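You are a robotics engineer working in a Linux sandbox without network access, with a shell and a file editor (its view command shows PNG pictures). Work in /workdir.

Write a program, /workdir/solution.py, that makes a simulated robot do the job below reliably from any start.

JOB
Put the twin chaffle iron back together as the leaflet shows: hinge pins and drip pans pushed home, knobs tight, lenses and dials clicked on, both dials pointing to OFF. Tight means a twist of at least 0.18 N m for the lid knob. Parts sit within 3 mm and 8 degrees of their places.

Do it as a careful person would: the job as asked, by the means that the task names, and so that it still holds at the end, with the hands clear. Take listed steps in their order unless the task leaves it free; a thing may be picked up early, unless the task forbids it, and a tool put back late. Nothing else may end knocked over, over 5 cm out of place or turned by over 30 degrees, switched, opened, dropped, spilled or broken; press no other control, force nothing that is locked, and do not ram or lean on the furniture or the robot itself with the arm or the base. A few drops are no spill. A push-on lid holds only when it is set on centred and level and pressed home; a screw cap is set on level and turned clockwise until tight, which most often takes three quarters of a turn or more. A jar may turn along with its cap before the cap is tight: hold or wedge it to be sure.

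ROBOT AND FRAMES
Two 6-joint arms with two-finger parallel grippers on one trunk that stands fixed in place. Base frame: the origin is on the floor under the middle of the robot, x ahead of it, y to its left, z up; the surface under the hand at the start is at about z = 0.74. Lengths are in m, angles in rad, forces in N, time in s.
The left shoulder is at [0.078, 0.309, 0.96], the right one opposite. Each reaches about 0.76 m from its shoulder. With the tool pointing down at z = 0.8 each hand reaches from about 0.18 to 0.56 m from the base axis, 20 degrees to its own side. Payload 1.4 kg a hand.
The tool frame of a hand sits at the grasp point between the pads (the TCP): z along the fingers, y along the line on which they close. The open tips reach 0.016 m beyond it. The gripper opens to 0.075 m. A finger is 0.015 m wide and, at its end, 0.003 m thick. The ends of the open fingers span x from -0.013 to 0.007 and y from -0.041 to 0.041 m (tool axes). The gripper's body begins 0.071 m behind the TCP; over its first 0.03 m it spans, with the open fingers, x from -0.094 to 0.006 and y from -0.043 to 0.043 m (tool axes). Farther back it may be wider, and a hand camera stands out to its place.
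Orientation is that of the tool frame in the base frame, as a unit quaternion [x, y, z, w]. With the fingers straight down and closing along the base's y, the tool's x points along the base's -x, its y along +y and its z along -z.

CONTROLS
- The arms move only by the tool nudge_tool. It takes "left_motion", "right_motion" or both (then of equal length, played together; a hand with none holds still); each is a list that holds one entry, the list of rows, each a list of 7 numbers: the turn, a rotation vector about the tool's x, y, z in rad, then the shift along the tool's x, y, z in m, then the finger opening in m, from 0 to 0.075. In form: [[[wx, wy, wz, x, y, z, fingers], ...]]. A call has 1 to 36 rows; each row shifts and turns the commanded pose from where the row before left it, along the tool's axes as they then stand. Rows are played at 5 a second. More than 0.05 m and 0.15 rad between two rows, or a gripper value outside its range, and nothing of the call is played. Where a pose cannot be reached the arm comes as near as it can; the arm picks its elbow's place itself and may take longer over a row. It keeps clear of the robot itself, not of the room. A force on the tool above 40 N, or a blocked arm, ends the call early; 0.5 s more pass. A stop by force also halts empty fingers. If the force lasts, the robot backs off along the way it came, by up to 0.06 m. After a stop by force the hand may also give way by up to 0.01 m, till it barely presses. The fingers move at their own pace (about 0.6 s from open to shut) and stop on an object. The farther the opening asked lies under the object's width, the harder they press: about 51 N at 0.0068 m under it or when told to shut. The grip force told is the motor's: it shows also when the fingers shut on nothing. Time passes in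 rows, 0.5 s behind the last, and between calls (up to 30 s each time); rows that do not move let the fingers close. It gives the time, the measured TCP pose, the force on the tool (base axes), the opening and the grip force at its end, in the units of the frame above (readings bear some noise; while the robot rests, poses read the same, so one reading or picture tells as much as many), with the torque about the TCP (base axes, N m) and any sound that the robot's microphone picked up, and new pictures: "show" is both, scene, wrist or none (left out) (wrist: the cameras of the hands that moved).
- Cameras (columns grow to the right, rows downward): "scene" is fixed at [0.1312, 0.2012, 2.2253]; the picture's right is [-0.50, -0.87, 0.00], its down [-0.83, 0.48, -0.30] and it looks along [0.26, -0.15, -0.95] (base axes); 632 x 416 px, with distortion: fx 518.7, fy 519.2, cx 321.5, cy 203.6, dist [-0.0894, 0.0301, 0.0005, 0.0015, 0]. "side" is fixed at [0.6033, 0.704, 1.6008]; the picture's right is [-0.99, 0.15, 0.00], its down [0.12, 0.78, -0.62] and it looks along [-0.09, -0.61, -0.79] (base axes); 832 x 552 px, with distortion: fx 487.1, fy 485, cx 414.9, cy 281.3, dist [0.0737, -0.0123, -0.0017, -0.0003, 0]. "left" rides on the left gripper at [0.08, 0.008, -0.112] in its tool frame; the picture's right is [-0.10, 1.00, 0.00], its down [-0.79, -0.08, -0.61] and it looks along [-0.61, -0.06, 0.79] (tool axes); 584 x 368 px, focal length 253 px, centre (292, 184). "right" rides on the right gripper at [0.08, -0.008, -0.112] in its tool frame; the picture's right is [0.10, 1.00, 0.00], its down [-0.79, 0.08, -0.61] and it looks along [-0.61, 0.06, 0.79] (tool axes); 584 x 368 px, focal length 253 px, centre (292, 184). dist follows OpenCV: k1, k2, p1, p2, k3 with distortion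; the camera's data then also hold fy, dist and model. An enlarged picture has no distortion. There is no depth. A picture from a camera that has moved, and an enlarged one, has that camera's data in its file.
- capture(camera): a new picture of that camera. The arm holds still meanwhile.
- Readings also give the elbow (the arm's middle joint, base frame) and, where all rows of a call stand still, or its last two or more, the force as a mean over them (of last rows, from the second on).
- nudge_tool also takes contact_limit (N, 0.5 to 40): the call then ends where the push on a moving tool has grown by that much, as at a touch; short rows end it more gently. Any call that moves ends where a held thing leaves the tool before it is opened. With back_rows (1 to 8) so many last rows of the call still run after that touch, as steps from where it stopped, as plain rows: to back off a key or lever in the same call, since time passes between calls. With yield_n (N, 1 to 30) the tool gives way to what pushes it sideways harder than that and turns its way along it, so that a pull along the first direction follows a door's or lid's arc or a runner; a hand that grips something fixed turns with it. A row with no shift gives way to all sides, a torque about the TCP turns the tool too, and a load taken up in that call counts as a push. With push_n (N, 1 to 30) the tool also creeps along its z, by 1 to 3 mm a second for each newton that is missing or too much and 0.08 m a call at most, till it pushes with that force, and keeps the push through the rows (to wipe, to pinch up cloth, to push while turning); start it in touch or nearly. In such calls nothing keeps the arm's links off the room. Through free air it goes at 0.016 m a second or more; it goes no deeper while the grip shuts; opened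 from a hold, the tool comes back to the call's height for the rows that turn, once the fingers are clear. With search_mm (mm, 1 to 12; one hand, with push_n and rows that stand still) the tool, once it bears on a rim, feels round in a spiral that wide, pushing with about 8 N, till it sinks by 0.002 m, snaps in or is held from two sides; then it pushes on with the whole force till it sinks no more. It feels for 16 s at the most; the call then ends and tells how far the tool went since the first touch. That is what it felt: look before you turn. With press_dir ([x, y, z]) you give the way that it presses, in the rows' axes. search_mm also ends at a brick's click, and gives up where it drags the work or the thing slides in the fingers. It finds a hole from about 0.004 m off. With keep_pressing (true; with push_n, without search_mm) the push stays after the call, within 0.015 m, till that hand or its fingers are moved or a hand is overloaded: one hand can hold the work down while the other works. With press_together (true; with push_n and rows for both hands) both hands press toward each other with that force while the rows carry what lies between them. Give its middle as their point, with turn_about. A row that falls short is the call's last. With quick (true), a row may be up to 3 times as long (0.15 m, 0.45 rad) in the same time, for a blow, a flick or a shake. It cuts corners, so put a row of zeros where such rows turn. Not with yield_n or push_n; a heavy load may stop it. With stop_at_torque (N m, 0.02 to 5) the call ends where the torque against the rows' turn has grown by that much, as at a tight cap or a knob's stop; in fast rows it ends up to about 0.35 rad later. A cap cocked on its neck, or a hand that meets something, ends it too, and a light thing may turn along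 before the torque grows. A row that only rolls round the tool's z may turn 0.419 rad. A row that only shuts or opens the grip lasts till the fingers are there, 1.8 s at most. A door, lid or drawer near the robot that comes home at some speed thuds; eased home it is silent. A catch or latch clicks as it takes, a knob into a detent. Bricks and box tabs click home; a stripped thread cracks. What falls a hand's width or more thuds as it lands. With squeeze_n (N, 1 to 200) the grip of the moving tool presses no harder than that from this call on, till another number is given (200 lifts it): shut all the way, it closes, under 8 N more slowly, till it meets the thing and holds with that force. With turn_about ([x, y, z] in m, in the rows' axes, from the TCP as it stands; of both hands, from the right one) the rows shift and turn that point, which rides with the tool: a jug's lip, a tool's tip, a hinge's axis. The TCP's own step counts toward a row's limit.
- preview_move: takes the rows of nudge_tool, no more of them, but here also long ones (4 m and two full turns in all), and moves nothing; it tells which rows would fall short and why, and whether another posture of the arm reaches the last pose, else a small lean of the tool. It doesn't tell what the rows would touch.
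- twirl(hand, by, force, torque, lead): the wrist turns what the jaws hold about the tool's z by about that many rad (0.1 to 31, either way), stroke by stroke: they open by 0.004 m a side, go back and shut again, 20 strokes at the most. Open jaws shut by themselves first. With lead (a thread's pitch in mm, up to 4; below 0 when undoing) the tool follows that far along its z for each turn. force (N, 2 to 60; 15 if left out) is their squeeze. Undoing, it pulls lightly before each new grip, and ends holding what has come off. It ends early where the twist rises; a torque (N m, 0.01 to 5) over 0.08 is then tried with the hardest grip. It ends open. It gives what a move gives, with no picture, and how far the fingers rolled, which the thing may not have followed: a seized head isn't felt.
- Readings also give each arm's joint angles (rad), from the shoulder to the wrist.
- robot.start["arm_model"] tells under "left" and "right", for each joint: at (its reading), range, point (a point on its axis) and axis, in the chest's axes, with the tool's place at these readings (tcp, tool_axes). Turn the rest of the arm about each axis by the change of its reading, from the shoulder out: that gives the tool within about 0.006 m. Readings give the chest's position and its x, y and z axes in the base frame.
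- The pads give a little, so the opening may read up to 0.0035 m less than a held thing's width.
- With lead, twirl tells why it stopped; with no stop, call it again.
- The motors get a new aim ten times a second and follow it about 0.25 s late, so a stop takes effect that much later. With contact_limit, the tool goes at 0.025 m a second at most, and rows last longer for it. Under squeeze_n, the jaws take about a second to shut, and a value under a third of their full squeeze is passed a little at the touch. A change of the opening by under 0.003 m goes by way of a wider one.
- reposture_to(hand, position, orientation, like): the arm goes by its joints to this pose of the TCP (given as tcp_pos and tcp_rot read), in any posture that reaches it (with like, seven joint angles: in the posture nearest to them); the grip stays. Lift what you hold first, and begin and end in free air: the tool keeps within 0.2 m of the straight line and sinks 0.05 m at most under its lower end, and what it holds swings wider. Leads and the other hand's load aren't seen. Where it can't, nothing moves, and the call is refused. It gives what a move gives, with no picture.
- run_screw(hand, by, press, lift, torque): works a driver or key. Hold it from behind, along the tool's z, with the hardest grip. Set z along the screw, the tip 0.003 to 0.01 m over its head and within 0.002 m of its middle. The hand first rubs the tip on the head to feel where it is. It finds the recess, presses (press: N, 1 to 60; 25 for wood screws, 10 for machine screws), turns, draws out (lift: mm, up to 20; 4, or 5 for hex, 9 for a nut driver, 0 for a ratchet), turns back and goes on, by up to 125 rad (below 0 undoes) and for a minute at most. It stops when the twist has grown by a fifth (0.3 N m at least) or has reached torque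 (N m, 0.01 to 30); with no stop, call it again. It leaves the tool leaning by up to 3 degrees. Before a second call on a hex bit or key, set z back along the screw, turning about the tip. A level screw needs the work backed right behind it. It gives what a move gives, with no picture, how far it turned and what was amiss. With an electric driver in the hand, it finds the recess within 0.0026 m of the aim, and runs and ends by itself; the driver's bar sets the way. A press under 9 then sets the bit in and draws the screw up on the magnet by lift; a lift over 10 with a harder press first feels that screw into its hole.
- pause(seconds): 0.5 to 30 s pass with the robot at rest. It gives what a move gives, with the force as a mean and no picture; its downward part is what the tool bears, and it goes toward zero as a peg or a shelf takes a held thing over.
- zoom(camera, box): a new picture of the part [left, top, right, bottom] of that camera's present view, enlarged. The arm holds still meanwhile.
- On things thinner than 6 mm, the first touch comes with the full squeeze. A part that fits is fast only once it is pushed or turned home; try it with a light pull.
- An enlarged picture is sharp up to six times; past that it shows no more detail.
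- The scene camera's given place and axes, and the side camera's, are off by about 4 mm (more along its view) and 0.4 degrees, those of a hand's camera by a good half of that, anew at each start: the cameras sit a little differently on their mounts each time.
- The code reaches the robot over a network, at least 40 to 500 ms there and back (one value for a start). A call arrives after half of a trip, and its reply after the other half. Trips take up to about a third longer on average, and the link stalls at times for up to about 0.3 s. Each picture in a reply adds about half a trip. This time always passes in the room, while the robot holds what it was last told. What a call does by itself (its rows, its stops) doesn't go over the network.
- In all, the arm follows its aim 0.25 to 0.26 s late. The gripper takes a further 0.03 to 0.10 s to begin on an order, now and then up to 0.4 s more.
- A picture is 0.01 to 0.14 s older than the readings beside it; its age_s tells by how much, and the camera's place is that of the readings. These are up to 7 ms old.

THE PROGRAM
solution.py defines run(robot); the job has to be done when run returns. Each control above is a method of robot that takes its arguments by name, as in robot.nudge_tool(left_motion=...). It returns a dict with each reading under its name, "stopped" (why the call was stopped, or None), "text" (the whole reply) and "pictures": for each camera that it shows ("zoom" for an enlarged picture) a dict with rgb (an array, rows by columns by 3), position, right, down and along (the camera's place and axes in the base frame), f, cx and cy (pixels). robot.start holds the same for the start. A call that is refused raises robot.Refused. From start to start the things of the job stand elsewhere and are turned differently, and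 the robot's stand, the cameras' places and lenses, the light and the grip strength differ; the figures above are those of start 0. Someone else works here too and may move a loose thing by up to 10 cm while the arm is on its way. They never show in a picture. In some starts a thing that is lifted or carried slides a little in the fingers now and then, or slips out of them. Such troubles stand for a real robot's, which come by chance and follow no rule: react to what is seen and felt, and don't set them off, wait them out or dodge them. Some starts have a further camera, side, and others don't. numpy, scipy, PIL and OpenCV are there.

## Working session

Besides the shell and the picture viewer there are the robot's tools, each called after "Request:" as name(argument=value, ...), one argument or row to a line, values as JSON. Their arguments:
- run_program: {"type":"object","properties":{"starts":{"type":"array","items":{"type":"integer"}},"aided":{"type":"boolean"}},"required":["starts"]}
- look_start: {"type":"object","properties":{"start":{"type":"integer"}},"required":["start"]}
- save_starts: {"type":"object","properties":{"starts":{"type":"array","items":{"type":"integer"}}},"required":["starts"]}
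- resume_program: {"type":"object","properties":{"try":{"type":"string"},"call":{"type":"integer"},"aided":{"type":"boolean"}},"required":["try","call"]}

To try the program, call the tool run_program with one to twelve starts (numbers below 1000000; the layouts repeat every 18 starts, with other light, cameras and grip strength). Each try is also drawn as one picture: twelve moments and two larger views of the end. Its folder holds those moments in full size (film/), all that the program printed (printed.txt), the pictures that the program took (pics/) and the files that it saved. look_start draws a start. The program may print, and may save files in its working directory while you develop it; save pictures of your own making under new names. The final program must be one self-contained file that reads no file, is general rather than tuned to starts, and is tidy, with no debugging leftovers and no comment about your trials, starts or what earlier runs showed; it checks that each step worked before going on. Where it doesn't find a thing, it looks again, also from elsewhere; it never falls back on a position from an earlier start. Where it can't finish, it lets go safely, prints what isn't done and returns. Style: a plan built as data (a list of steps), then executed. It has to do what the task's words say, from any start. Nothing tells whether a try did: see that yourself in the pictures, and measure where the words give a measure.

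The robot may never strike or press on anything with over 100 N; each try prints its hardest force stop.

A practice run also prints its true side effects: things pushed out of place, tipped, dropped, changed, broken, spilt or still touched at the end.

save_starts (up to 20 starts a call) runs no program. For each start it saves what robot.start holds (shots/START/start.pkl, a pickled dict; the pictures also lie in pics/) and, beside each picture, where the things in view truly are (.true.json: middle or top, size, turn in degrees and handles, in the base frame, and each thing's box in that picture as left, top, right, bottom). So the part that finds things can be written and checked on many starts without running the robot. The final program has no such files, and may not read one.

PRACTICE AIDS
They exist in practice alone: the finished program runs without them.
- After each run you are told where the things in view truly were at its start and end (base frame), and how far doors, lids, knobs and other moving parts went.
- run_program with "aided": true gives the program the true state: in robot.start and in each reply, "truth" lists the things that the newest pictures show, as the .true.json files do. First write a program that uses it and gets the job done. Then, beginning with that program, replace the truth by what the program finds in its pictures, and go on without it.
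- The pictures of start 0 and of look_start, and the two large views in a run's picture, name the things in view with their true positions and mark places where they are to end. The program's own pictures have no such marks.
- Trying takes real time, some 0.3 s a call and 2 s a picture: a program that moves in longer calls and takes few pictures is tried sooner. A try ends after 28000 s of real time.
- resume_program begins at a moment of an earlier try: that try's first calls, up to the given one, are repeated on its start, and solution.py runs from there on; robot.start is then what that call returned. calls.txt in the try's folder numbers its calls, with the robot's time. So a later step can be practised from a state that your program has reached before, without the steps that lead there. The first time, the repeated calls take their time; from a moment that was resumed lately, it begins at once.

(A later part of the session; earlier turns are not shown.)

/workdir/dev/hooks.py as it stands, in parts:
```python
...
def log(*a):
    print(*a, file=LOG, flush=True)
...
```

View /tmp/a.png

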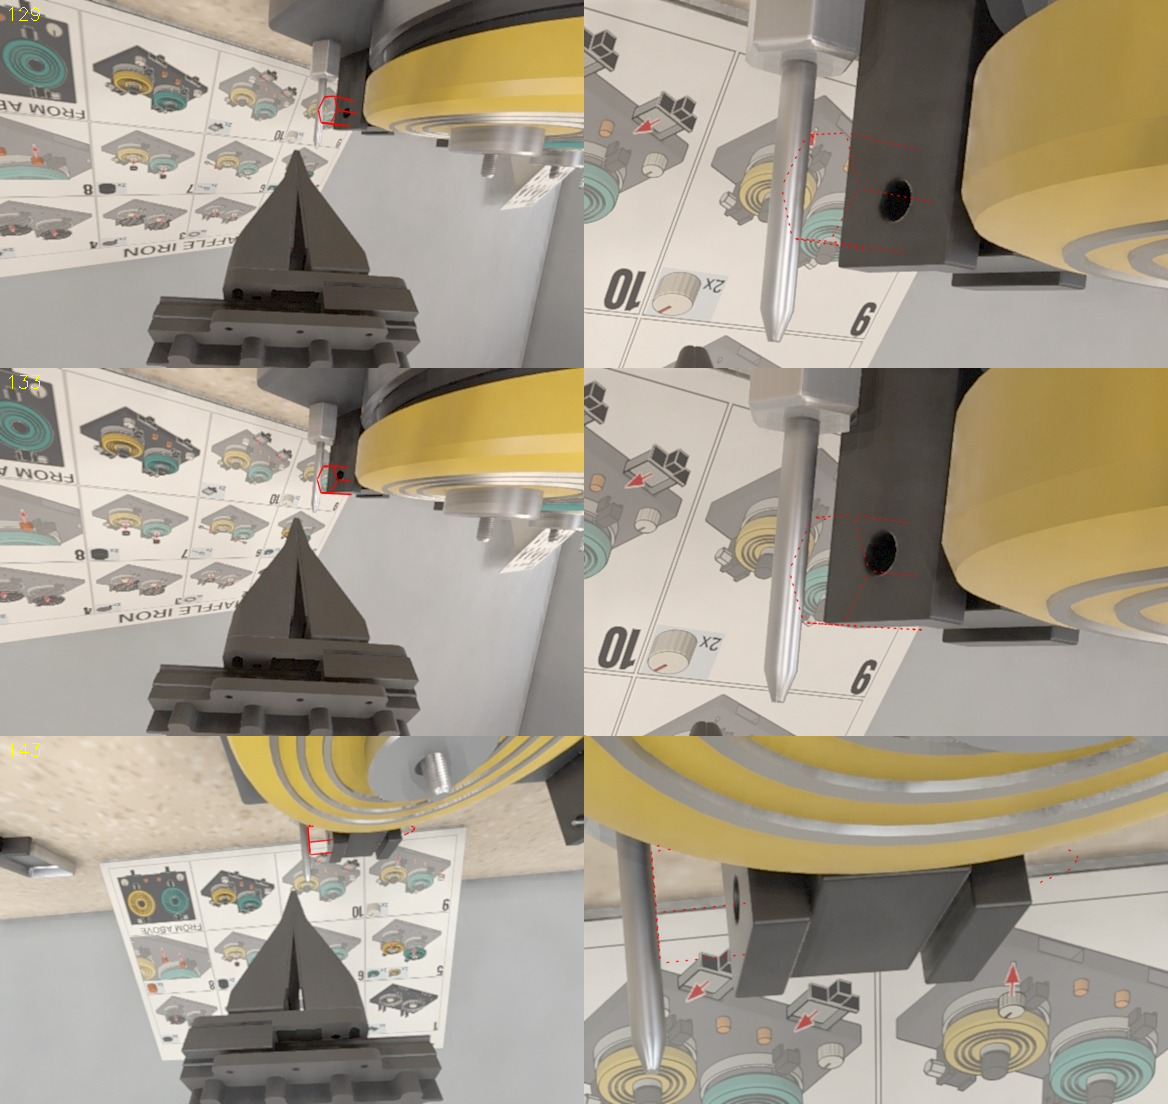

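```bash
cd /workdir; cat > dev/v1.py <<'EOF'
import re,glob,sys,numpy as np
kind=sys.argv[1]
for f in sorted(glob.glob('/workdir/runs/04[015]_*/log.txt')):
    cur=None
    for l in list(open(f))+['MOVE end']:
        if l.startswith('MOVE') or 'SETBACK' in l or l.startswith('  weight'):
            if cur and cur[1]:
                P=np.array(cur[1]); ent=P[0,2]
                deep=P[P[:,2]<P[:,2].max()-9]
                print(f.split('/')[3],cur[0],'n',len(P),'presses',int((P[:,3]>0).sum()),'maxlat deep %.1f'%(np.hypot(deep[:,0],deep[:,1]).max() if len(deep) else -1),'end',P[-1,:3], 'SETBACK' if 'SETBACK' in l else '')
            cur=None
            if l.startswith('MOVE') and kind in l: cur=(re.search(r"'grip', \d+, 'tilt', -?\d+|DRAG|None|$",l).group(0),[])
        m=re.match(r'  peck \[(.*)\] (\S+) found \[(.*)\]',l)
        if m and cur: cur[1].append([*map(float,m.group(3).split()),float(m.group(2))])
EOF
python3 dev/v1.py 'hinge pin'; awk '/STATE s10/,/STATE s12/' runs/045_start101/log.txt | grep -v survey | cut -c1-150 | head -120
```

```text
040_start36 'grip', 24, 'tilt', 20 n 4 presses 0 maxlat deep 0.6 end [ 0.6 -0.2 -0.7] 
040_start36 'grip', 77, 'tilt', 35 n 6 presses 0 maxlat deep 0.9 end [-0.   0.6  2.7] 
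040_start37 'grip', 22, 'tilt', 30 n 5 presses 0 maxlat deep 0.8 end [0.6 0.1 0.7] 
040_start37 'grip', 22, 'tilt', 30 n 7 presses 0 maxlat deep 0.8 end [-0.   0.4 -0.2] 
040_start38 'grip', 57, 'tilt', 40 n 7 presses 1 maxlat deep 2.1 end [ 0.3 -1.   2.5] 
040_start38 'grip', 16, 'tilt', 45 n 22 presses 6 maxlat deep 3.6 end [-1.6 -0.1  0.9] 
040_start39 'grip', 13, 'tilt', 30 n 7 presses 0 maxlat deep 1.2 end [ 0.4  0.1 -0.7] 
040_start39 'grip', 36, 'tilt', 40 n 21 presses 5 maxlat deep 4.6 end [ 1.3 -1.4  0.8] 
040_start40 'grip', 34, 'tilt', 30 n 7 presses 1 maxlat deep 3.5 end [0.6 0.1 1.6] 
040_start40 'grip', 79, 'tilt', 45 n 31 presses 11 maxlat deep 5.9 end [-1.2 -1.5 -0.5] 
040_start41 'grip', 23, 'tilt', 25 n 7 presses 0 maxlat deep 1.6 end [ 0.4 -1.1  3.2] 
040_start41 'grip', 78, 'tilt', 40 n 269 presses 128 maxlat deep 5.0 end [-0.4 -3.1 25.3] SETBACK
040_start41 'grip', 32, 'tilt', 20 n 6 presses 0 maxlat deep 0.7 end [ 0.5 -0.5 -0.4] 
040_start42 'grip', 44, 'tilt', 25 n 7 presses 0 maxlat deep 1.3 end [-0.  -0.5  0.9] 
040_start42 'grip', 22, 'tilt', 30 n 11 presses 2 maxlat deep 2.7 end [-0.1 -0.4  0.2] 
040_start43 'grip', 36, 'tilt', 40 n 6 presses 0 maxlat deep 0.7 end [0.2 0.6 1.3] 
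040_start43 'grip', 12, 'tilt', 25 n 5 presses 0 maxlat deep 0.9 end [ 0.3 -0.4  0.1] 
040_start44 'grip', 33, 'tilt', 25 n 5 presses 0 maxlat deep 0.5 end [ 0.1 -0.1 -1.5] 
040_start44 'grip', 58, 'tilt', 45 n 4 presses 0 maxlat deep 0.6 end [-0.4  0.5 -0.5] 
041_start45 'grip', 56, 'tilt', 35 n 6 presses 2 maxlat deep 2.0 end [ 0.  -0.9 -0.9] 
041_start45 'grip', 81, 'tilt', 55 n 17 presses 3 maxlat deep 1.4 end [0.7 1.  1.5] 
041_start46 'grip', 58, 'tilt', 45 n 7 presses 3 maxlat deep 2.0 end [-0.4 -1.5 -5.9] 
041_start46 'grip', 16, 'tilt', 45 n 7 presses 0 maxlat deep 0.6 end [ 0.5 -0.  -0.1] 
041_start47 'grip', 56, 'tilt', 35 n 8 presses 1 maxlat deep 1.3 end [-0.4  0.2 -7. ] 
041_start47 'grip', 80, 'tilt', 50 n 45 presses 14 maxlat deep 3.5 end [-1.9 -2.2 25.5] SETBACK
041_start47 'grip', 77, 'tilt', 35 n 7 presses 1 maxlat deep 1.5 end [0.5 0.9 0.6] 
041_start48 'grip', 56, 'tilt', 35 n 5 presses 1 maxlat deep 1.5 end [ 1.3 -0.8  2.3] 
041_start48 'grip', 32, 'tilt', 20 n 4 presses 0 maxlat deep 0.8 end [-0.2  0.4  0. ] 
041_start49 'grip', 60, 'tilt', 55 n 5 presses 1 maxlat deep 4.3 end [-0.1  1.6  1. ] 
041_start49 'grip', 76, 'tilt', 30 n 7 presses 0 maxlat deep 1.1 end [0.1 0.3 0.2] 
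041_start50 'grip', 14, 'tilt', 35 n 5 presses 0 maxlat deep 1.1 end [ 0.5 -0.9  2.4] 
041_start50 'grip', 36, 'tilt', 40 n 6 presses 0 maxlat deep 1.1 end [1.1 0.1 3. ] 
041_start51 'grip', 59, 'tilt', 50 n 6 presses 0 maxlat deep 2.0 end [0.1 1.7 2.1] 
041_start51 'grip', 14, 'tilt', 35 n 5 presses 0 maxlat deep 0.8 end [ 0.1 -0.2  1. ] 
041_start52 'grip', 56, 'tilt', 35 n 7 presses 0 maxlat deep 0.9 end [ 0.4  0.1 -0.1] 
041_start52 'grip', 16, 'tilt', 45 n 5 presses 0 maxlat deep 0.9 end [ 0.6 -0.7  0.2] 
041_start53 'grip', 57, 'tilt', 40 n 10 presses 1 maxlat deep 0.8 end [ 0.3 -0.3 -1.6] 
041_start53 'grip', 77, 'tilt', 35 n 4 presses 0 maxlat deep 1.9 end [0.7 0.7 1.2] 
041_start58 'grip', 35, 'tilt', 35 n 7 presses 0 maxlat deep 0.8 end [ 0.6 -0.4  1.7] 
041_start58 'grip', 79, 'tilt', 45 n 42 presses 13 maxlat deep 1.3 end [ 0.7 -3.2 25. ] SETBACK
041_start58 'grip', 8, 'tilt', 5 n 5 presses 0 maxlat deep 0.5 end [ 0.1 -0.3  0.6] 
041_start59 'grip', 22, 'tilt', 30 n 7 presses 0 maxlat deep 1.6 end [ 0.6 -1.2  2.4] 
041_start59 'grip', 78, 'tilt', 40 n 8 presses 2 maxlat deep 2.2 end [0.9 1.4 3.1] 
041_start61 'grip', 35, 'tilt', 35 n 7 presses 0 maxlat deep 1.2 end [ 1.1  0.4 -0.5] 
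041_start61 'grip', 22, 'tilt', 30 n 4 presses 0 maxlat deep 0.5 end [ 0.5 -0.  -0.7] 
045_start101 'grip', 56, 'tilt', 35 n 42 presses 13 maxlat deep 2.5 end [-2.  -0.3 25.7] SETBACK
045_start101 'grip', 58, 'tilt', 45 n 10 presses 3 maxlat deep 2.0 end [-1.   0.1 -1.4] 
045_start101 'grip', 80, 'tilt', 50 n 40 presses 13 maxlat deep 3.0 end [-2.6 -2.1 18.7] SETBACK
045_start101 'grip', 77, 'tilt', 35 n 5 presses 0 maxlat deep 1.2 end [0.3 0.2 2.6] 
045_start103 'grip', 60, 'tilt', 55 n 5 presses 1 maxlat deep 3.9 end [0.7 2.1 2.5] 
045_start103 'grip', 75, 'tilt', 25 n 5 presses 1 maxlat deep 0.9 end [-0.7 -0.6  0.1] 
045_start105 'grip', 56, 'tilt', 35 n 8 presses 1 maxlat deep 1.3 end [ 1.2 -0.4  0.1] 
045_start105 'grip', 16, 'tilt', 45 n 13 presses 2 maxlat deep 9.5 end [-8.7  3.7  0.5] 
045_start107 'grip', 57, 'tilt', 40 n 4 presses 0 maxlat deep 1.4 end [1.4 0.3 2.8] 
045_start107 'grip', 76, 'tilt', 30 n 5 presses 0 maxlat deep 1.2 end [ 0.8  0.2 -0.3] 
045_start108 'grip', 24, 'tilt', 20 n 5 presses 0 maxlat deep 1.2 end [ 0.7 -0.4  0.2] 
045_start108 'grip', 104, 'tilt', 69 n 19 presses 4 maxlat deep 1.7 end [-0.6  0.7 -0.7] 
045_start108 'grip', 76, 'tilt', 30 n 7 presses 0 maxlat deep 1.3 end [-0.6  0.8  2.5] 
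045_start206 'grip', 33, 'tilt', 25 n 5 presses 0 maxlat deep 1.2 end [-0.4  0.1 -1.5] 
045_start206 'grip', 57, 'tilt', 40 n 7 presses 0 maxlat deep 2.0 end [ 0.4 -0.   2.3] 
STATE s10 call=432 t=949 cpu=318
 seated #91 teal lid seen=0.76 n=1536 shows=None d [ 0.1  0.5 -0.   0.1  0.3 -0.4] sd [0.1 0.  0.1]
  offset teal lid left [0.2 0.8 0.1] 0.5 0.1 0.1
MOVE t=975 hinge pin (left) ('left', 8.1, [0.377, -0.137], 'grip', 56, 'tilt', 35, False)
  peck [ 0.   0.  32.6] 0.0 found [-0.4 -0.3 33.3]
  peck [ 0.   0.  25.3] 0.0 found [-0.4 -1.2 28.8]
  peck [-0.2 -0.6 27.8] 3 found [-1.5 -1.  26.7]
  peck [ 0.1  0.4 32.8] 0.0 found [ 2.  0. 34.]
  peck [ 0.1  0.4 26. ] 0.0 found [ 0.8  0.9 28.7]
  peck [-0.1  0.1 16.7] 0.0 found [ 0.8 -0.7 27.5]
  peck [ 0.4 -0.4 26.5] 3 found [ 1.2 -0.8 24.5]
  peck [-0.3 -0.3 31.5] 0.0 found [ 1.2 -0.9 33.3]
  peck [-0.3 -0.3 25.3] 0.0 found [-0.6 -0.7 28.8]
  peck [-0.3 -0.7 27.8] 3 found [-1.2 -0.3 26.9]
  peck [ 0.4  1.2 32.8] 0.0 found [ 0.9  1.  34.4]
  peck [ 0.4  1.2 25.7] 0.0 found [-2.1 -0.5 27.8]
  peck [ 1.4  1.6 15.8] 0.0 found [-0.8 -2.2 26.7]
  peck [-0.1 -0.7 25.7] 3 found [-0.5 -1.9 23.7]
  peck [ 0.1  1.7 30.7] 0.0 found [ 0.8  0.8 31.3]
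  peck [ 0.1  1.7 23.3] 0.0 found [-1.4 -0.3 27.9]
  peck [-1.3 -0.2 26.9] 3 found [-2.9  0.1 25.7]
  peck [ 2.5  1.1 31.9] 0.0 found [ 1.6  0.1 32.3]
  peck [ 2.5  1.1 24.3] 0.0 found [-0.4 -2.1 27.7]
  peck [ 0.4 -1.4 26.7] 3 found [-1.  -2.1 26. ]
  peck [ 1.5  3.5 31.7] 0.0 found [ 1.9  2.5 32.3]
  peck [ 1.5  3.5 24.2] 0.0 found [ 0.6  1.7 27.7]
  peck [ 0.1  1.6 26.7] 3 found [-0.   1.5 25.5]
  peck [ 0.7  0.4 31.7] 0.0 found [ 0.4 -0.1 31.9]
  peck [ 0.7  0.4 23.9] 0.0 found [-1.2 -1.6 27.7]
  peck [-1.  -1.5 26.7] 3 found [-2.3 -1.5 26.1]
  peck [ 3.4  2.6 31.7] 0.0 found [ 4.   3.  31.9]
  peck [ 3.4  2.6 23.9] 0.0 found [ 2.6  1.7 27.8]
  peck [ 2.2  1.2 26.8] 3 found [ 1.7  1.7 26. ]
  peck [-0.5  2.3 31.8] 0.0 found [ 0.3  2.2 32.6]
  peck [-0.5  2.3 24.5] 0.0 found [-1.8  0.6 27.9]
  peck [-1.8  0.7 26.9] 3 found [-2.3  0.9 26. ]
  peck [ 2.2 -0.3 31.9] 0.0 found [ 1.5 -0.4 32.6]
  peck [ 2.2 -0.3 24.6] 0.0 found [ 1.  -1.5 27.7]
  peck [ 2.2 -0.4 15.7] 0.0 found [ 1.5 -2.6 26.7]
  peck [ 1.2 -2.3 25.7] 3 found [ 1.7 -1.9 23.6]
  peck [ 1.8  3.8 30.7] 0.0 found [ 2.7  3.6 30.7]
  peck [ 1.8  3.8 22.7] 0.0 found [-1.   1.3 27.6]
  peck [-0.2  1.7 26.6] 3 found [-1.1  1.3 25.5]
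  peck [-0.3  0.8 31.6] 0.0 found [-0.7  0.3 31.4]
  peck [-0.3  0.8 23.4] 0.0 found [-1.4 -0.5 27.5]
  peck [-1.7 -0.8 26.5] 3 found [-2.  -0.3 25.7]
  SETBACK fit the hinge pin (left) the hinge pin (left) does not go in t=1102 call=510
  weight 0.69
  stray hinge pin scene 0.91582185 [557.2 230.  740. ]
 fall #108 hinge pin merit=0.69 agreed=1 rel [ 36. 220.   5.] tilt 17
    true hinge pin [ 162. -103.    8.] tilt 0 yaw 131.0
    true hinge pin [ 34. 219.   8.] tilt 0 yaw -167.0
 fall #109 hinge pin merit=0.92 agreed=2 rel [ 35. 219.   8.] tilt 4
  TRACED hinge pin rel [ 35. 220.   8.] tilt 0 yaw -166 t=1180 cpu=391
 seated #111 teal lid seen=0.76 n=1538 shows=None d [ 0.2  0.2 -0.5 -0.2  0.2  0.3] sd [0.1 0.  0.1]
  offset teal lid left [0.2 0.7 0.1] 0.5 0.1 0.1
MOVE t=1227 hinge pin (left) ('left', 7.7, [0.557, 0.229], 'grip', 58, 'tilt', 45, False)
  peck [ 0.   0.  32.6] 0.0 found [ 0.3  0.7 33.4]
  peck [ 0.   0.  25.4] 0.0 found [ 0.2 -0.6 28.9]
  peck [ 0.1 -0.3 27.9] 3 found [-0.8 -0.3 26.8]
  peck [-0.1  0.2 32.9] 0.0 found [ 0.5  0.4 33. ]
  peck [-0.1  0.2 25. ] 0.0 found [-1.1 -0.9 27.1]
  peck [ 0.3  0.5 15.1] 0.0 found [-0.1 -2.  19.2]
  peck [0.4 1.2 7.2] 0.0 found [ 0.  -1.7 12.7]
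  peck [ 0.  -0.8 11.7] 3 found [-1.  -0.9  9.1]
  peck [ 0.4  1.8 -1. ] 0.0 found [ 0.1 -1.6  6.9]
  peck [ 0.  -0.8  5.9] 3 found [-1.   0.1 -1.4]
  weight 0.33
  push left 1.0 12.0
 seated #120 hinge pin seen=0.70 n=234 shows=None d [ 0.8 -3.5 -0.7 -3.2 -8.1 -1.7] sd [0.6 0.1 0.5]
  shove 3 [ 3.2 -0.3  1.5]
  shove 6 [ 5.5 -0.9  1.8]
  shove 9 [ 8.9 -1.6  1.7]
 seated #122 teal lid seen=0.77 n=578 shows=None d [-1.1 -0.2 -0.3 -0.2  0.5 -0.6] sd [0.2 0.1 0.2]
  offset teal lid left [ 0.4 -0.3  0.3] 0.8 0.3 0.2
 seated #124 hinge pin seen=0.72 n=198 shows=None d [ 0.1 -1.4 -0.6 -0.8 -2.3  1.2] sd [0.6 0.1 0.5]
  offset hinge pin left [ 0.3 -0.  -0. ] 0.0 -0.0 0.6
STATE s11 call=603 t=1309 cpu=408
MOVE t=1309 hinge pin (right) ('right', 11.2, [0.688, -0.092], 'grip', 80, 'tilt', 50, False)
  peck [ 0.   0.  26.6] 0.0 found [ 0.5 -0.2 27.5]
  peck [ 0.   0.  19.5] 0.0 found [ 0.4  1.2 23.2]
  peck [ 0.2  0.6 22.2] 3 found [-0.1  0.9 20.8]
  peck [-0.1 -0.4 27.2] 0.0 found [ 1.3 -1.  26.2]
  peck [-0.1 -0.4 18.2] 0.0 found [ 0.2  0.4 22.9]
  peck [ 0.1  0.2 21.9] 3 found [-0.7  0.4 20.5]
  peck [-0.1 -1.3 26.9] 0.0 found [ 2.2 -1.7 27. ]
  peck [-0.1 -1.3 19. ] 0.0 found [ 1.5 -1.7 22.7]
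  peck [ 0.8 -1.2 21.7] 3 found [ 0.4 -1.9 20.6]
  peck [-0.1  0.6 26.7] 0.0 found [ 0.4 -0.1 26.5]
  peck [-0.1  0.6 17.7] 0.0 found [-0.8  1.7 21.5]
  peck [-0.1  1.3 20.5] 3 found [-0.7  1.8 19.9]
  peck [-1.4 -0.8 25.5] 0.0 found [-0.8 -1.2 25.6]
  peck [-1.4 -0.8 17.6] 0.0 found [-2.6  0.6 22. ]
  peck [-1.9  0.2 21. ] 3 found [-3.   0.  19.5]
  peck [ 1.5 -1.6 26. ] 0.0 found [ 2.1 -1.6 26.8]
  peck [ 1.5 -1.6 18.8] 0.0 found [ 1.9 -0.9 22. ]
  peck [ 1.2 -1.5 10. ] 0.0 found [ 3.1  0.6 21.2]
  peck [ 2.1 -0.1 20.2] 3 found [ 3.  -0.1 18.3]
  peck [-1.   0.3 25.2] 0.0 found [-0.3  0.5 24. ]
  peck [-1.   0.3 15.4] 0.0 found [-1.7  1.7 20.9]
  peck [-1.   1.6 19.9] 3 found [-1.8  1.5 18.8]
  peck [-1.  -2.9 24.9] 0.0 found [-0.3 -2.2 24.7]
  peck [-1.  -2.9 16.7] 0.0 found [-2.5  0.1 21.5]
  peck [-1.7 -0.7 20.5] 3 found [-3.1 -0.5 19.3]
  peck [ 2.2 -1.2 25.5] 0.0 found [ 2.  -0.7 25.3]
  peck [ 2.2 -1.2 17.3] 0.0 found [ 3.6 -1.  21.6]
  peck [ 2.6 -0.2 20.6] 3 found [ 2.9 -1.7 18.5]
  peck [-2.  -0.5 25.6] 0.0 found [-1.8 -0.3 25.4]
  peck [-2.  -0.5 17.2] 0.0 found [-1.9  0.7 21.6]
  peck [-1.9  0.7 20.6] 3 found [-2.7 -0.6 18.3]
  peck [ 0.7 -3.2 25.6] 0.0 found [ 1.4 -3.5 25.6]
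  peck [ 0.7 -3.2 17.6] 0.0 found [ 0.2 -1.9 21.2]
  peck [ 0.6 -1.9 20.2] 3 found [-0.5 -2.9 18.9]
  peck [ 0.7  0.8 25.2] 0.0 found [-0.   1.2 25.3]
  peck [ 0.7  0.8 17.3] 0.0 found [ 0.5  1.6 21.6]
  peck [ 0.6  1.8 20.6] 3 found [ 0.   1.3 19.1]
  peck [-1.9 -2.3 25.6] 0.0 found [-1.5 -2.  26. ]
  peck [-1.9 -2.3 17.6] 0.0 found [-2.3 -1.3 21.3]
  peck [-2.1 -1.3 20.3] 3 found [-2.6 -2.1 18.7]
  SETBACK fit the hinge pin (right) the hinge pin (right) does not go in t=1443 call=676
```

```bash
cd /workdir; ls runs/045_start101/pics | grep png | awk -F_ '$1>=432 && $1<=680' | tr '\n' ' '; cat dev/pp.py
```

```text
432_zoom.png 433_scene.png 436_right.png 437_zoom.png 439_right.png 440_zoom.png 442_right.png 443_zoom.png 446_right.png 447_zoom.png 450_right.png 451_zoom.png 456_right.png 457_zoom.png 475_right.png 476_zoom.png 482_left.png 483_zoom.png 485_left.png 486_zoom.png 488_left.png 489_zoom.png 494_left.png 495_zoom.png 498_left.png 499_zoom.png 502_left.png 503_zoom.png 516_left.png 517_zoom.png 528_left.png 529_zoom.png 539_left.png 540_zoom.png 552_left.png 553_zoom.png 560_left.png 561_zoom.png 571_zoom.png 572_zoom.png 573_scene.png 574_zoom.png 575_zoom.png 576_zoom.png 577_zoom.png 578_zoom.png 579_zoom.png 580_zoom.png 581_zoom.png 582_zoom.png 583_scene.png 586_left.png 587_zoom.png 590_scene.png 591_zoom.png 592_zoom.png 593_zoom.png 594_zoom.png 595_zoom.png 596_zoom.png 597_zoom.png 598_zoom.png 599_zoom.png 600_scene.png 603_left.png 604_zoom.png 606_left.png 607_zoom.png 609_left.png 610_zoom.png 613_left.png 614_zoom.png 617_left.png 618_zoom.png 621_left.png 622_zoom.png 637_left.png 638_zoom.png 648_left.png 649_zoom.png 650_left.png 651_zoom.png 656_right.png 657_zoom.png 659_right.png 660_zoom.png 666_right.png 667_zoom.png 670_right.png 671_zoom.png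 674_right.png 675_zoom.png import sys,glob,cv2,numpy as np
R='/workdir/runs/'+sys.argv[1]
L=[cv2.resize(cv2.imread(glob.glob(R+'/pics/%03d_*.png'%int(n))[0]),(584,368)) for n in sys.argv[2:]]
for i,n in zip(L,sys.argv[2:]): cv2.putText(i,n,(5,20),0,0.6,(0,255,255),1)
L+=[0*L[0]]*(-len(L)%2)
cv2.imwrite('/tmp/a.png',np.vstack([np.hstack(L[i:i+2]) for i in range(0,len(L),2)]))
```

```bash
cd /workdir; python3 dev/pp.py 045_start101 502 503 517 553 621 622 674 675
```

```text
(no output)
```

View /tmp/a.png

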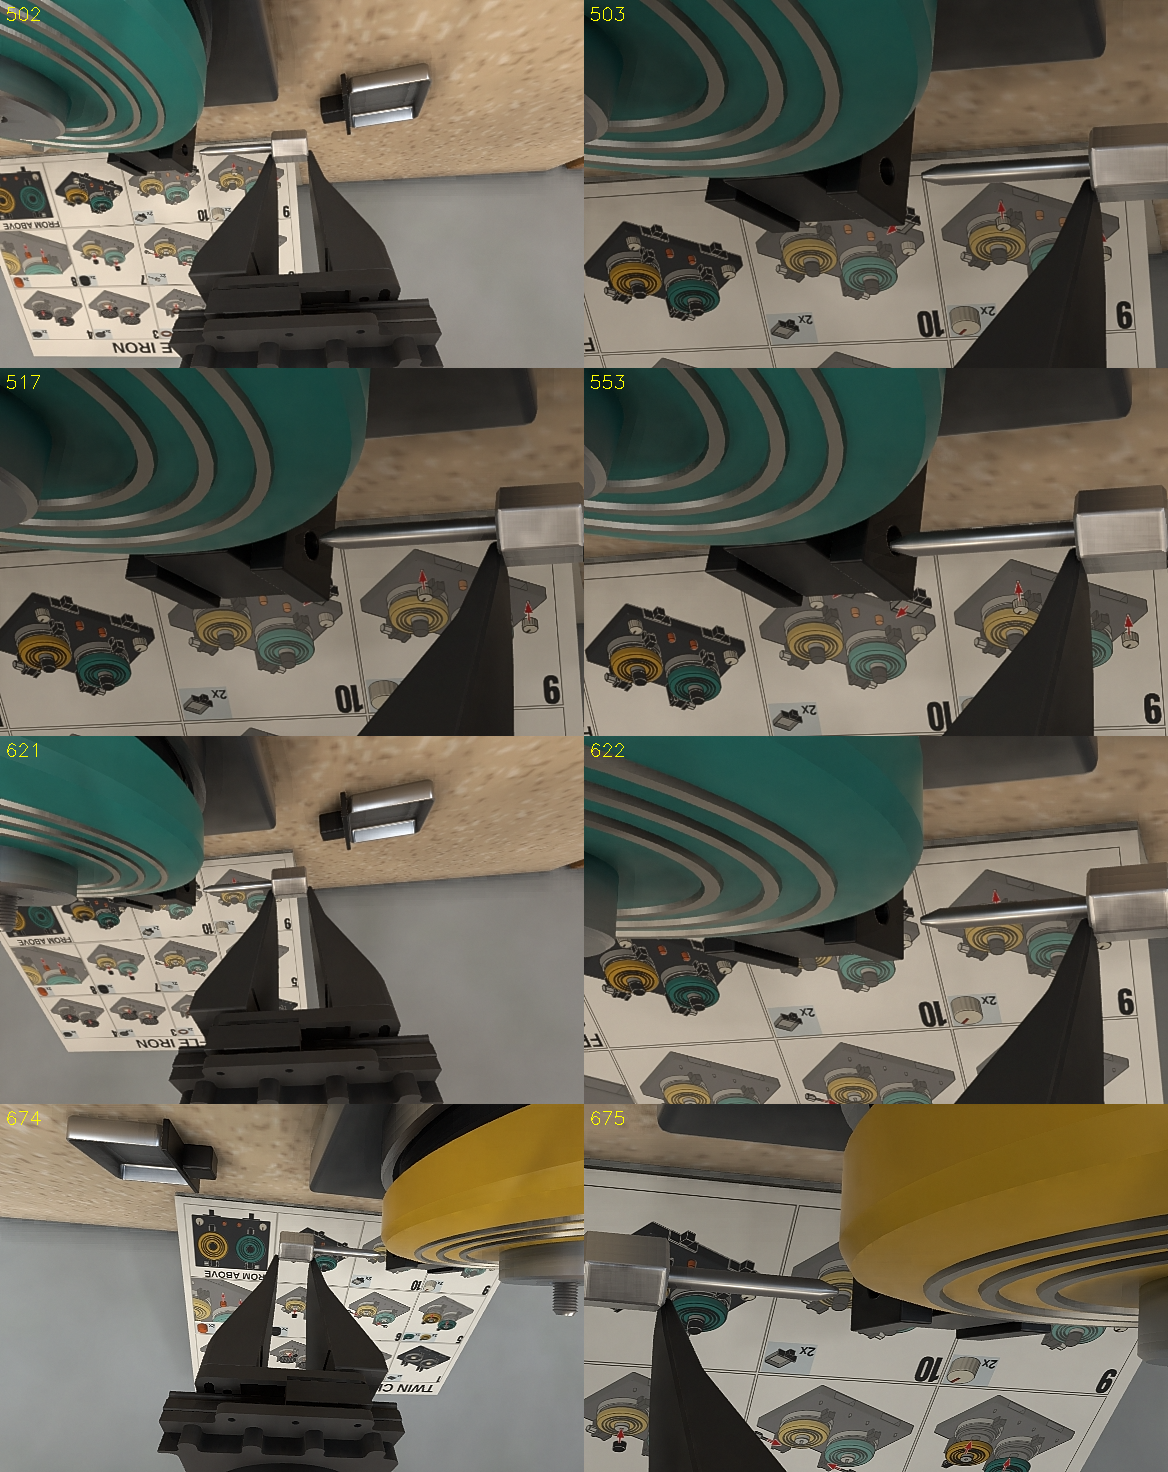

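```bash
cd /workdir; for s in 101 103 107; do grep -B9 -A6 "SETBACK fit the lid knob" runs/045_start$s/log.txt | grep -v survey | cut -c1-230; echo; done; awk '/STATE s3 /,/STATE s4 /' runs/045_start103/log.txt | grep -v survey | cut -c1-210
```

```text
  turn 14 0.07 29.4 [-1.6  2.8  1.4  0.2 -0.   0.8] [-3.7, -3.4, 1.1]
  turn 14 0.09 29.3 [-0.6  2.2  0.   0.5  0.2  0.9] [-1.2, 0.8, 1.7]
  turn 14 0.1 29.1 [-1.4  2.8  0.   0.5  0.1  0.8] [-3.8, -2.7, 0.5]
  turn 14 0.04 29.0 [-1.8  2.9 -0.1  0.5  0.1  0.7] [-4.2, -2.9, 0.8]
  turn 14 0.07 29.0 [-1.9  3.2  0.1  0.4 -0.1  1. ] [-4.2, -2.9, 0.7]
  turn 14 0.1 29.5 [-1.7  4.1 -2.3  0.8  0.1  1. ] [-6.1, -4.8, 1.5]
  turn 14 0.1 29.2 [-1.6  3.5 -0.9  0.5 -0.1  1. ] [-3.3, -2.0, -0.1]
  turn 14 0.11 29.0 [-0.9  3.1 -0.5  0.6  0.2  1. ] [-5.3, -3.1, 1.3]
    press r t=2111 n=18 err [-17.6   8.9  -5.1   0.8   3.7   1.9] lag [0. 0. 0. 0. 0. 0.] F [-4. -2.  1.] w=2.3 stopped in row 19 (right hand): the held thing left the tool; the commanded pose is now the measured one
  SETBACK fit the lid knob (right) the right arm was stopped: stopped in row 19 (right hand): the held thing left the tool; the commanded pose is now the measured one t=2111 call=957
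  stroke right 5.2 10
 seated #195 lid knob seen=0.76 n=288 shows=None d [ 2.5 -0.9 -5.  -0.7 -0.5 -0. ] sd [0.1 0.3 0.2]
  turn 0 0.08 54.3 [-0.5  0.7 -0.9 -0.2 -0.1  0.1] [-2.5, -3.0, -0.6]
  turn 14 0.29 29.1 [-6.   8.4 -1.   0.3  1.1  2.5] [-3.8, -1.7, 1.4]
 seated #197 lid knob seen=0.55 n=296 shows=None d [ 3.5 -5.8  6.6 -0.7  4.8 -0.1] sd [0.5 0.1 0.2]

  turn 14 0.04 29.1 [-1.1  2.1 -0.9  0.6  0.3  0.4] [-1.3, -0.4, 1.2]
  turn 14 0.05 29.1 [-0.7  0.9 -0.2  0.3  0.   0.1] [-3.8, -1.0, 2.7]
  turn 14 0.06 29.0 [-0.6  1.8  0.8  0.4  0.   0.3] [0.4, 0.2, 1.4]
  turn 14 0.05 29.3 [-0.8  1.4  0.5  0.2  0.1  0.2] [-3.4, -0.9, 2.3]
  turn 14 0.02 29.3 [-0.9  0.8 -0.   0.2 -0.1  0.1] [-3.0, -1.5, 0.5]
  turn 14 0.02 29.3 [-1.   1.6 -0.7  0.3  0.2  0.1] [-5.5, -0.8, 1.0]
  turn 14 0.05 29.6 [-1.3  2.4 -0.9  0.5  0.3  0.4] [-2.3, -0.8, 0.7]
  turn 14 0.09 29.6 [-0.7  6.3 -0.5  1.1 -0.1  1. ] [-2.9, -1.0, -0.3]
    press r t=1974 n=20 err [-24.3   4.9   2.2   3.1   4.2  45. ] lag [0. 0. 0. 0. 0. 0.] F [3. 2. 2.] w=11.4 stopped in row 17 (right hand): the held thing left the tool; the commanded pose is now the measured one
  SETBACK fit the lid knob (right) the right arm was stopped: stopped in row 17 (right hand): the held thing left the tool; the commanded pose is now the measured one t=1974 call=853
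  stroke right 3.7 15
 seated #176 lid knob seen=0.71 n=224 shows=None d [ 1.7  3.8 -2.2  3.5  0.3  0. ] sd [0.1 0.5 0.3]
  turn 0 0.01 54.1 [ 0.4  0.4 -0.7  0.3  0.3  0.2] [-2.1, -0.8, -0.6]
  turn 14 0.16 29.3 [-1.   3.  -1.3  0.2  0.7  1.3] [-2.6, -2.3, 0.9]
 seated #178 lid knob seen=0.71 n=270 shows=None d [ 0.4  1.9 -1.7  0.6  1.   0. ] sd [0.2 0.3 0.1]

  turn 14 0.08 29.3 [-0.2  4.1 -0.2  0.8 -0.1  0.5] [-7.5, -0.4, 1.1]
  turn 14 0.04 29.2 [ 0.3  4.7 -0.6  0.9  0.1  0.5] [-6.5, 0.6, 0.8]
  turn 14 0.02 29.1 [ 0.1  5.1 -0.8  1.   0.   0.5] [-5.3, -1.1, 0.7]
  turn 14 0.06 29.1 [ 0.4  3.8 -0.2  0.6  0.1  0.4] [-4.6, 0.4, 0.4]
  turn 14 0.05 29.5 [ 0.4  3.8 -1.1  0.7  0.2  0.3] [-4.8, 0.7, 0.5]
  turn 14 0.06 29.4 [ 0.4  4.  -0.1  0.9  0.1  0.5] [-3.4, 0.3, 1.4]
  turn 14 0.05 29.6 [-0.   3.9 -0.1  0.4  0.1  0.4] [-3.3, 0.3, 0.9]
  turn 14 0.07 29.5 [ 2.1  8.2  0.   1.1 -0.2  1.1] [-3.9, 0.0, 1.7]
    press r t=1580 n=20 err [-26.1   4.    0.6   4.3   4.3  69.5] lag [0. 0. 0. 0. 0. 0.] F [2. 1. 1.] w=0.1 stopped in row 13 (right hand): the held thing left the tool; the commanded pose is now the measured one
  SETBACK fit the lid knob (right) the right arm was stopped: stopped in row 13 (right hand): the held thing left the tool; the commanded pose is now the measured one t=1580 call=722
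  stroke right 4.2 15
 seated #174 lid knob seen=0.69 n=222 shows=None d [ 1.8  3.8 -3.2  3.5 -1.9  0. ] sd [0.1 0.5 0.2]
  turn 0 0.02 54.0 [-1.3  0.7  0.6  0.2  0.1 -0. ] [-0.4, -2.4, -0.4]
  turn 14 0.11 29.5 [ 0.4  5.4 -0.   0.9  0.3  1.3] [-3.5, -0.5, 2.0]
  turn 14 0.15 29.4 [ 1.1  4.5 -0.2  0.6  0.2  1.2] [-3.0, -1.0, 2.5]

STATE s3 call=92 t=198 cpu=29
  trouble [('drip pan', 4), ('hinge pin', 11), ('hinge pin', 100)]
MOVE t=198 base ('left', 54.6, [0.526, 0.069], 'DRAG', 15, 'tilt', 40, ([0.45, -0.13], 0))
MOVE t=198 aside lower plate ('right', 11.5, [0.59, -0.158], 'grip', 14, 'tilt', 35, ([0.36, 0.3], 0))
  weight 1.27
MOVE t=278 aside lid knob ('right', 8.6, [0.368, -0.04], 'grip', 367, 'tilt', 15, ([0.3, -0.1], 0))
  weight 0.28
MOVE t=312 aside heat dial ('left', 9.6, [0.363, 0.103], 'grip', 406, 'tilt', 0, ([0.46, 0.28], 0))
  weight 0.32
    look left located=False innov [0. 0. 0. 0. 0. 0.]
  drag 43.0 54.0 [ -80.3 -200.3    0. ]
  short [np.float64(-0.0802561716841822), np.float64(-0.2002665795271665)] [0. 0. 0. 0.] 43.0 [-1.5  0.3  3.6]
  short [np.float64(-0.07536369874847626), np.float64(-0.18382104217695416)] [ 1.8 -0.4  0.1 -0.4] 43.0 [ 1.2 14.4  0.6]
  short [np.float64(-0.06796437871292593), np.float64(-0.16759332033703708)] [ 2.4  0.7 -0.5  0.5] 42.7 [ 0.7 15.1  3. ]
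  short [np.float64(-0.06159209466497739), np.float64(-0.15359793154877213)] [ 3.5  1.9 -0.4  0.7] 42.4 [ 2.6 15.4  2.2]
  short [np.float64(-0.056385673246992174), np.float64(-0.14226584947031265)] [ 4.8  2.2 -0.6  0.5] 41.9 [ 1.4 18.1  4. ]
  SETBACK bring the base within reach the left arm was stopped: stopped in row 6 (left hand): the arm was blocked; the commanded pose is now the measured one t=425 call=183
  trouble [('drip pan', 3), ('hinge pin', 11), ('hinge pin', 100)]
MOVE t=444 base ('right', 36.6, [0.498, 0.008], 'DRAG', 20, 'tilt', 65, ([0.44, -0.11], 0))
    look right located=False innov [0. 0. 0. 0. 0. 0.]
    look right located=False innov [0. 0. 0. 0. 0. 0.]
  drag 42.8 54.0 [ -60. -120.    0.]
  short [np.float64(-0.06000762005318533), np.float64(-0.12000300493848597)] [0. 0. 0. 0.] 42.8 [-1.4 -1.8  1.5]
  short [np.float64(-0.050570888575121486), np.float64(-0.10482398203397462)] [ 0.2  1.1 -0.5  0.2] 41.6 [ 4.  10.2  0.2]
  short [np.float64(-0.040377520844845194), np.float64(-0.09077064461886682)] [ 3.1  1.3 -0.1  0.4] 40.2 [ 5.1 12.2 -2.4]
  short [np.float64(-0.027495801712506207), np.float64(-0.06628602196074652)] [ 3.9 -3.2  0.3  1.4] 5.7 [1.2 8.7 3.1]
  SETBACK bring the base within reach the right arm was stopped: stopped in row 3 (right hand): the held thing left the tool; the commanded pose is now the measured one t=511 call=223
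  trouble [('drip pan', 3), ('hinge pin', 11), ('hinge pin', 100)]
MOVE t=530 base ('right', 34.1, [0.479, -0.022], 'DRAG', 10, 'tilt', 15, ([0.44, -0.12], 0))
  drag 43.2 54.0 [ -40. -100.    0.]
  short [np.float64(-0.039999854841125504), np.float64(-0.09999736784819603)] [0. 0. 0. 0.] 43.2 [0.  0.4 1.6]
  short [np.float64(-0.03566246276571933), np.float64(-0.08926837265021245)] [-1.   0.6 -1.5 -0.3] 42.8 [ 5.6 14.7 -0.6]
  short [np.float64(-0.02702406090264725), np.float64(-0.06849490008138225)] [0.  0.9 0.2 0.1] 42.8 [ 5.  14.4  0.1]
  short [np.float64(-0.018964063901326933), np.float64(-0.05027287952538782)] [0.9 0.9 0.3 0.2] 42.7 [ 5.9 14.  -1.4]
  short [np.float64(-0.010771980721807739), np.float64(-0.031548107851688115)] [1.4 0.5 0.3 0.2] 42.7 [ 4.9 13.5 -0.4]
  short [np.float64(-0.0025112859888160033), np.float64(-0.011861976619064143)] [2.2 0.3 0.1 0.1] 42.5 [ 6.3 12.7  1. ]
  short [np.float64(0.0025018912609520716), np.float64(-0.00037531632258418213)] [ 2.5 -0.1  0.4  0.2] 42.5 [ 5.4 15.3  0. ]
  dragged [-40.6 -94.6   3.    0.9  -0.1   0.3]
  trouble [('drip pan', 5), ('hinge pin', 11), ('hinge pin', 6)]
MOVE t=619 base None
STATE s4 call=281 t=619 cpu=162
```

```bash
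cd /workdir; ls runs/04[015]_*/log.txt | grep -v 045_start105 | xargs cat | grep -E "^ seated" | sed -E 's/^ seated #[0-9]+ (.*) seen=([0-9.]+) n=([0-9]+).*/\1;\2/' | python3 -c "
import sys,collections,numpy as np
D=collections.defaultdict(list)
for l in sys.stdin: k,v=l.strip().split(';'); D[k].append(float(v))
for k,v in D.items(): print(k,len(v),np.sort(v)[:8],np.median(v))
"; cat runs/04[015]_*/log.txt | grep -E "^ load" | sed -E 's/^ load #[0-9]+ (.*) seen=([0-9.]+) n=([0-9]+).*/\1;\2/' | sort | uniq -c | awk '{$1=$1};1' | tr '\n' ','; cat > dev/v2.py <<'EOF'
import re,glob,numpy as np
for f in sorted(glob.glob('/workdir/runs/04[015]_*/log.txt')):
    prev=None
    for l in open(f):
        if l.startswith('MOVE'): name=re.sub(r'MOVE t=\d+ ','',l)[:20]; prev=None
        m=re.match(r'  peck \[(.*)\] (\S+) found \[(.*)\]',l)
        if m:
            g,p=np.array(m.group(1).split(),float),np.array(m.group(3).split(),float)
            if prev is not None and float(m.group(2))==0 and prev[2]-g[2]>3 and prev[2]-p[2]>=0.6*(prev[2]-g[2]) and np.hypot(*p[:2])>3.5: print(f.split('/')[3],name,prev,g,p)
            prev=p
EOF
python3 dev/v2.py
```

```text
heating ring 56 [0.6  0.63 0.67 0.69 0.69 0.7  0.7  0.7 ] 0.74
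lower plate 53 [0.48 0.48 0.52 0.53 0.53 0.54 0.54 0.54] 0.66
upper plate 59 [0.44 0.45 0.46 0.47 0.49 0.49 0.5  0.5 ] 0.56
teal lid 295 [0.46 0.5  0.5  0.51 0.51 0.52 0.53 0.54] 0.74
yellow lid 282 [0.49 0.49 0.5  0.53 0.55 0.57 0.58 0.58] 0.72
hinge pin 208 [0.43 0.48 0.5  0.51 0.51 0.51 0.55 0.55] 0.695
lid knob 183 [0.36 0.42 0.43 0.44 0.46 0.47 0.48 0.5 ] 0.72
heat dial 216 [0. 0. 0. 0. 0. 0. 0. 0.] 0.85
drip pan 179 [0.45 0.5  0.54 0.55 0.55 0.56 0.56 0.57] 0.66
1 upper plate;0.20,040_start39 upper plate (right)  [ 3.9 -2.2 16.1] [ 1.7 -1.8  4.1] [ 2.5 -2.6  4.7]
040_start39 hinge pin (right) (' [ 2.9 -1.3 30. ] [ 3.2 -2.  22. ] [ 4.5 -1.  23.9]
040_start41 yellow lid (right) ( [-0.2  7.2 11.1] [-0.6  1.8 -0.9] [-0.5  3.5  0.2]
041_start46 drip pan (left) ('ri [ 0.2 -2.2 57.4] [-1.1 -1.9 49.4] [-1.2 -4.3 51.9]
041_start51 upper plate (right)  [ 3.6  2.3 26.3] [ 2.5  2.2 18. ] [ 4.4  2.  21.2]
041_start51 upper plate (right)  [7.4 7.2 9.7] [ 1.1  1.8 -2. ] [ 4.1  3.  -0.1]
041_start58 hinge pin (right) (' [-3.8  2.1 33.8] [-3.8  1.2 24.9] [-3.8  1.3 27.8]
045_start105 hinge pin (right) (' [-2.6 -1.5 33.2] [-0.3 -1.9 21.2] [-4.6  1.2 23.1]
045_start105 hinge pin (right) (' [-4.6  1.2 23.1] [ 1.3 -2.5 11.1] [-6.   1.8 14.2]
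045_start105 hinge pin (right) (' [-6.   1.8 14.2] [ 2.1 -2.7  2.2] [-7.8  3.2  4.3]
045_start105 hinge pin (right) (' [-7.8  3.2  4.3] [ 2.1 -2.7 -1. ] [-8.7  3.7  0.5]
```

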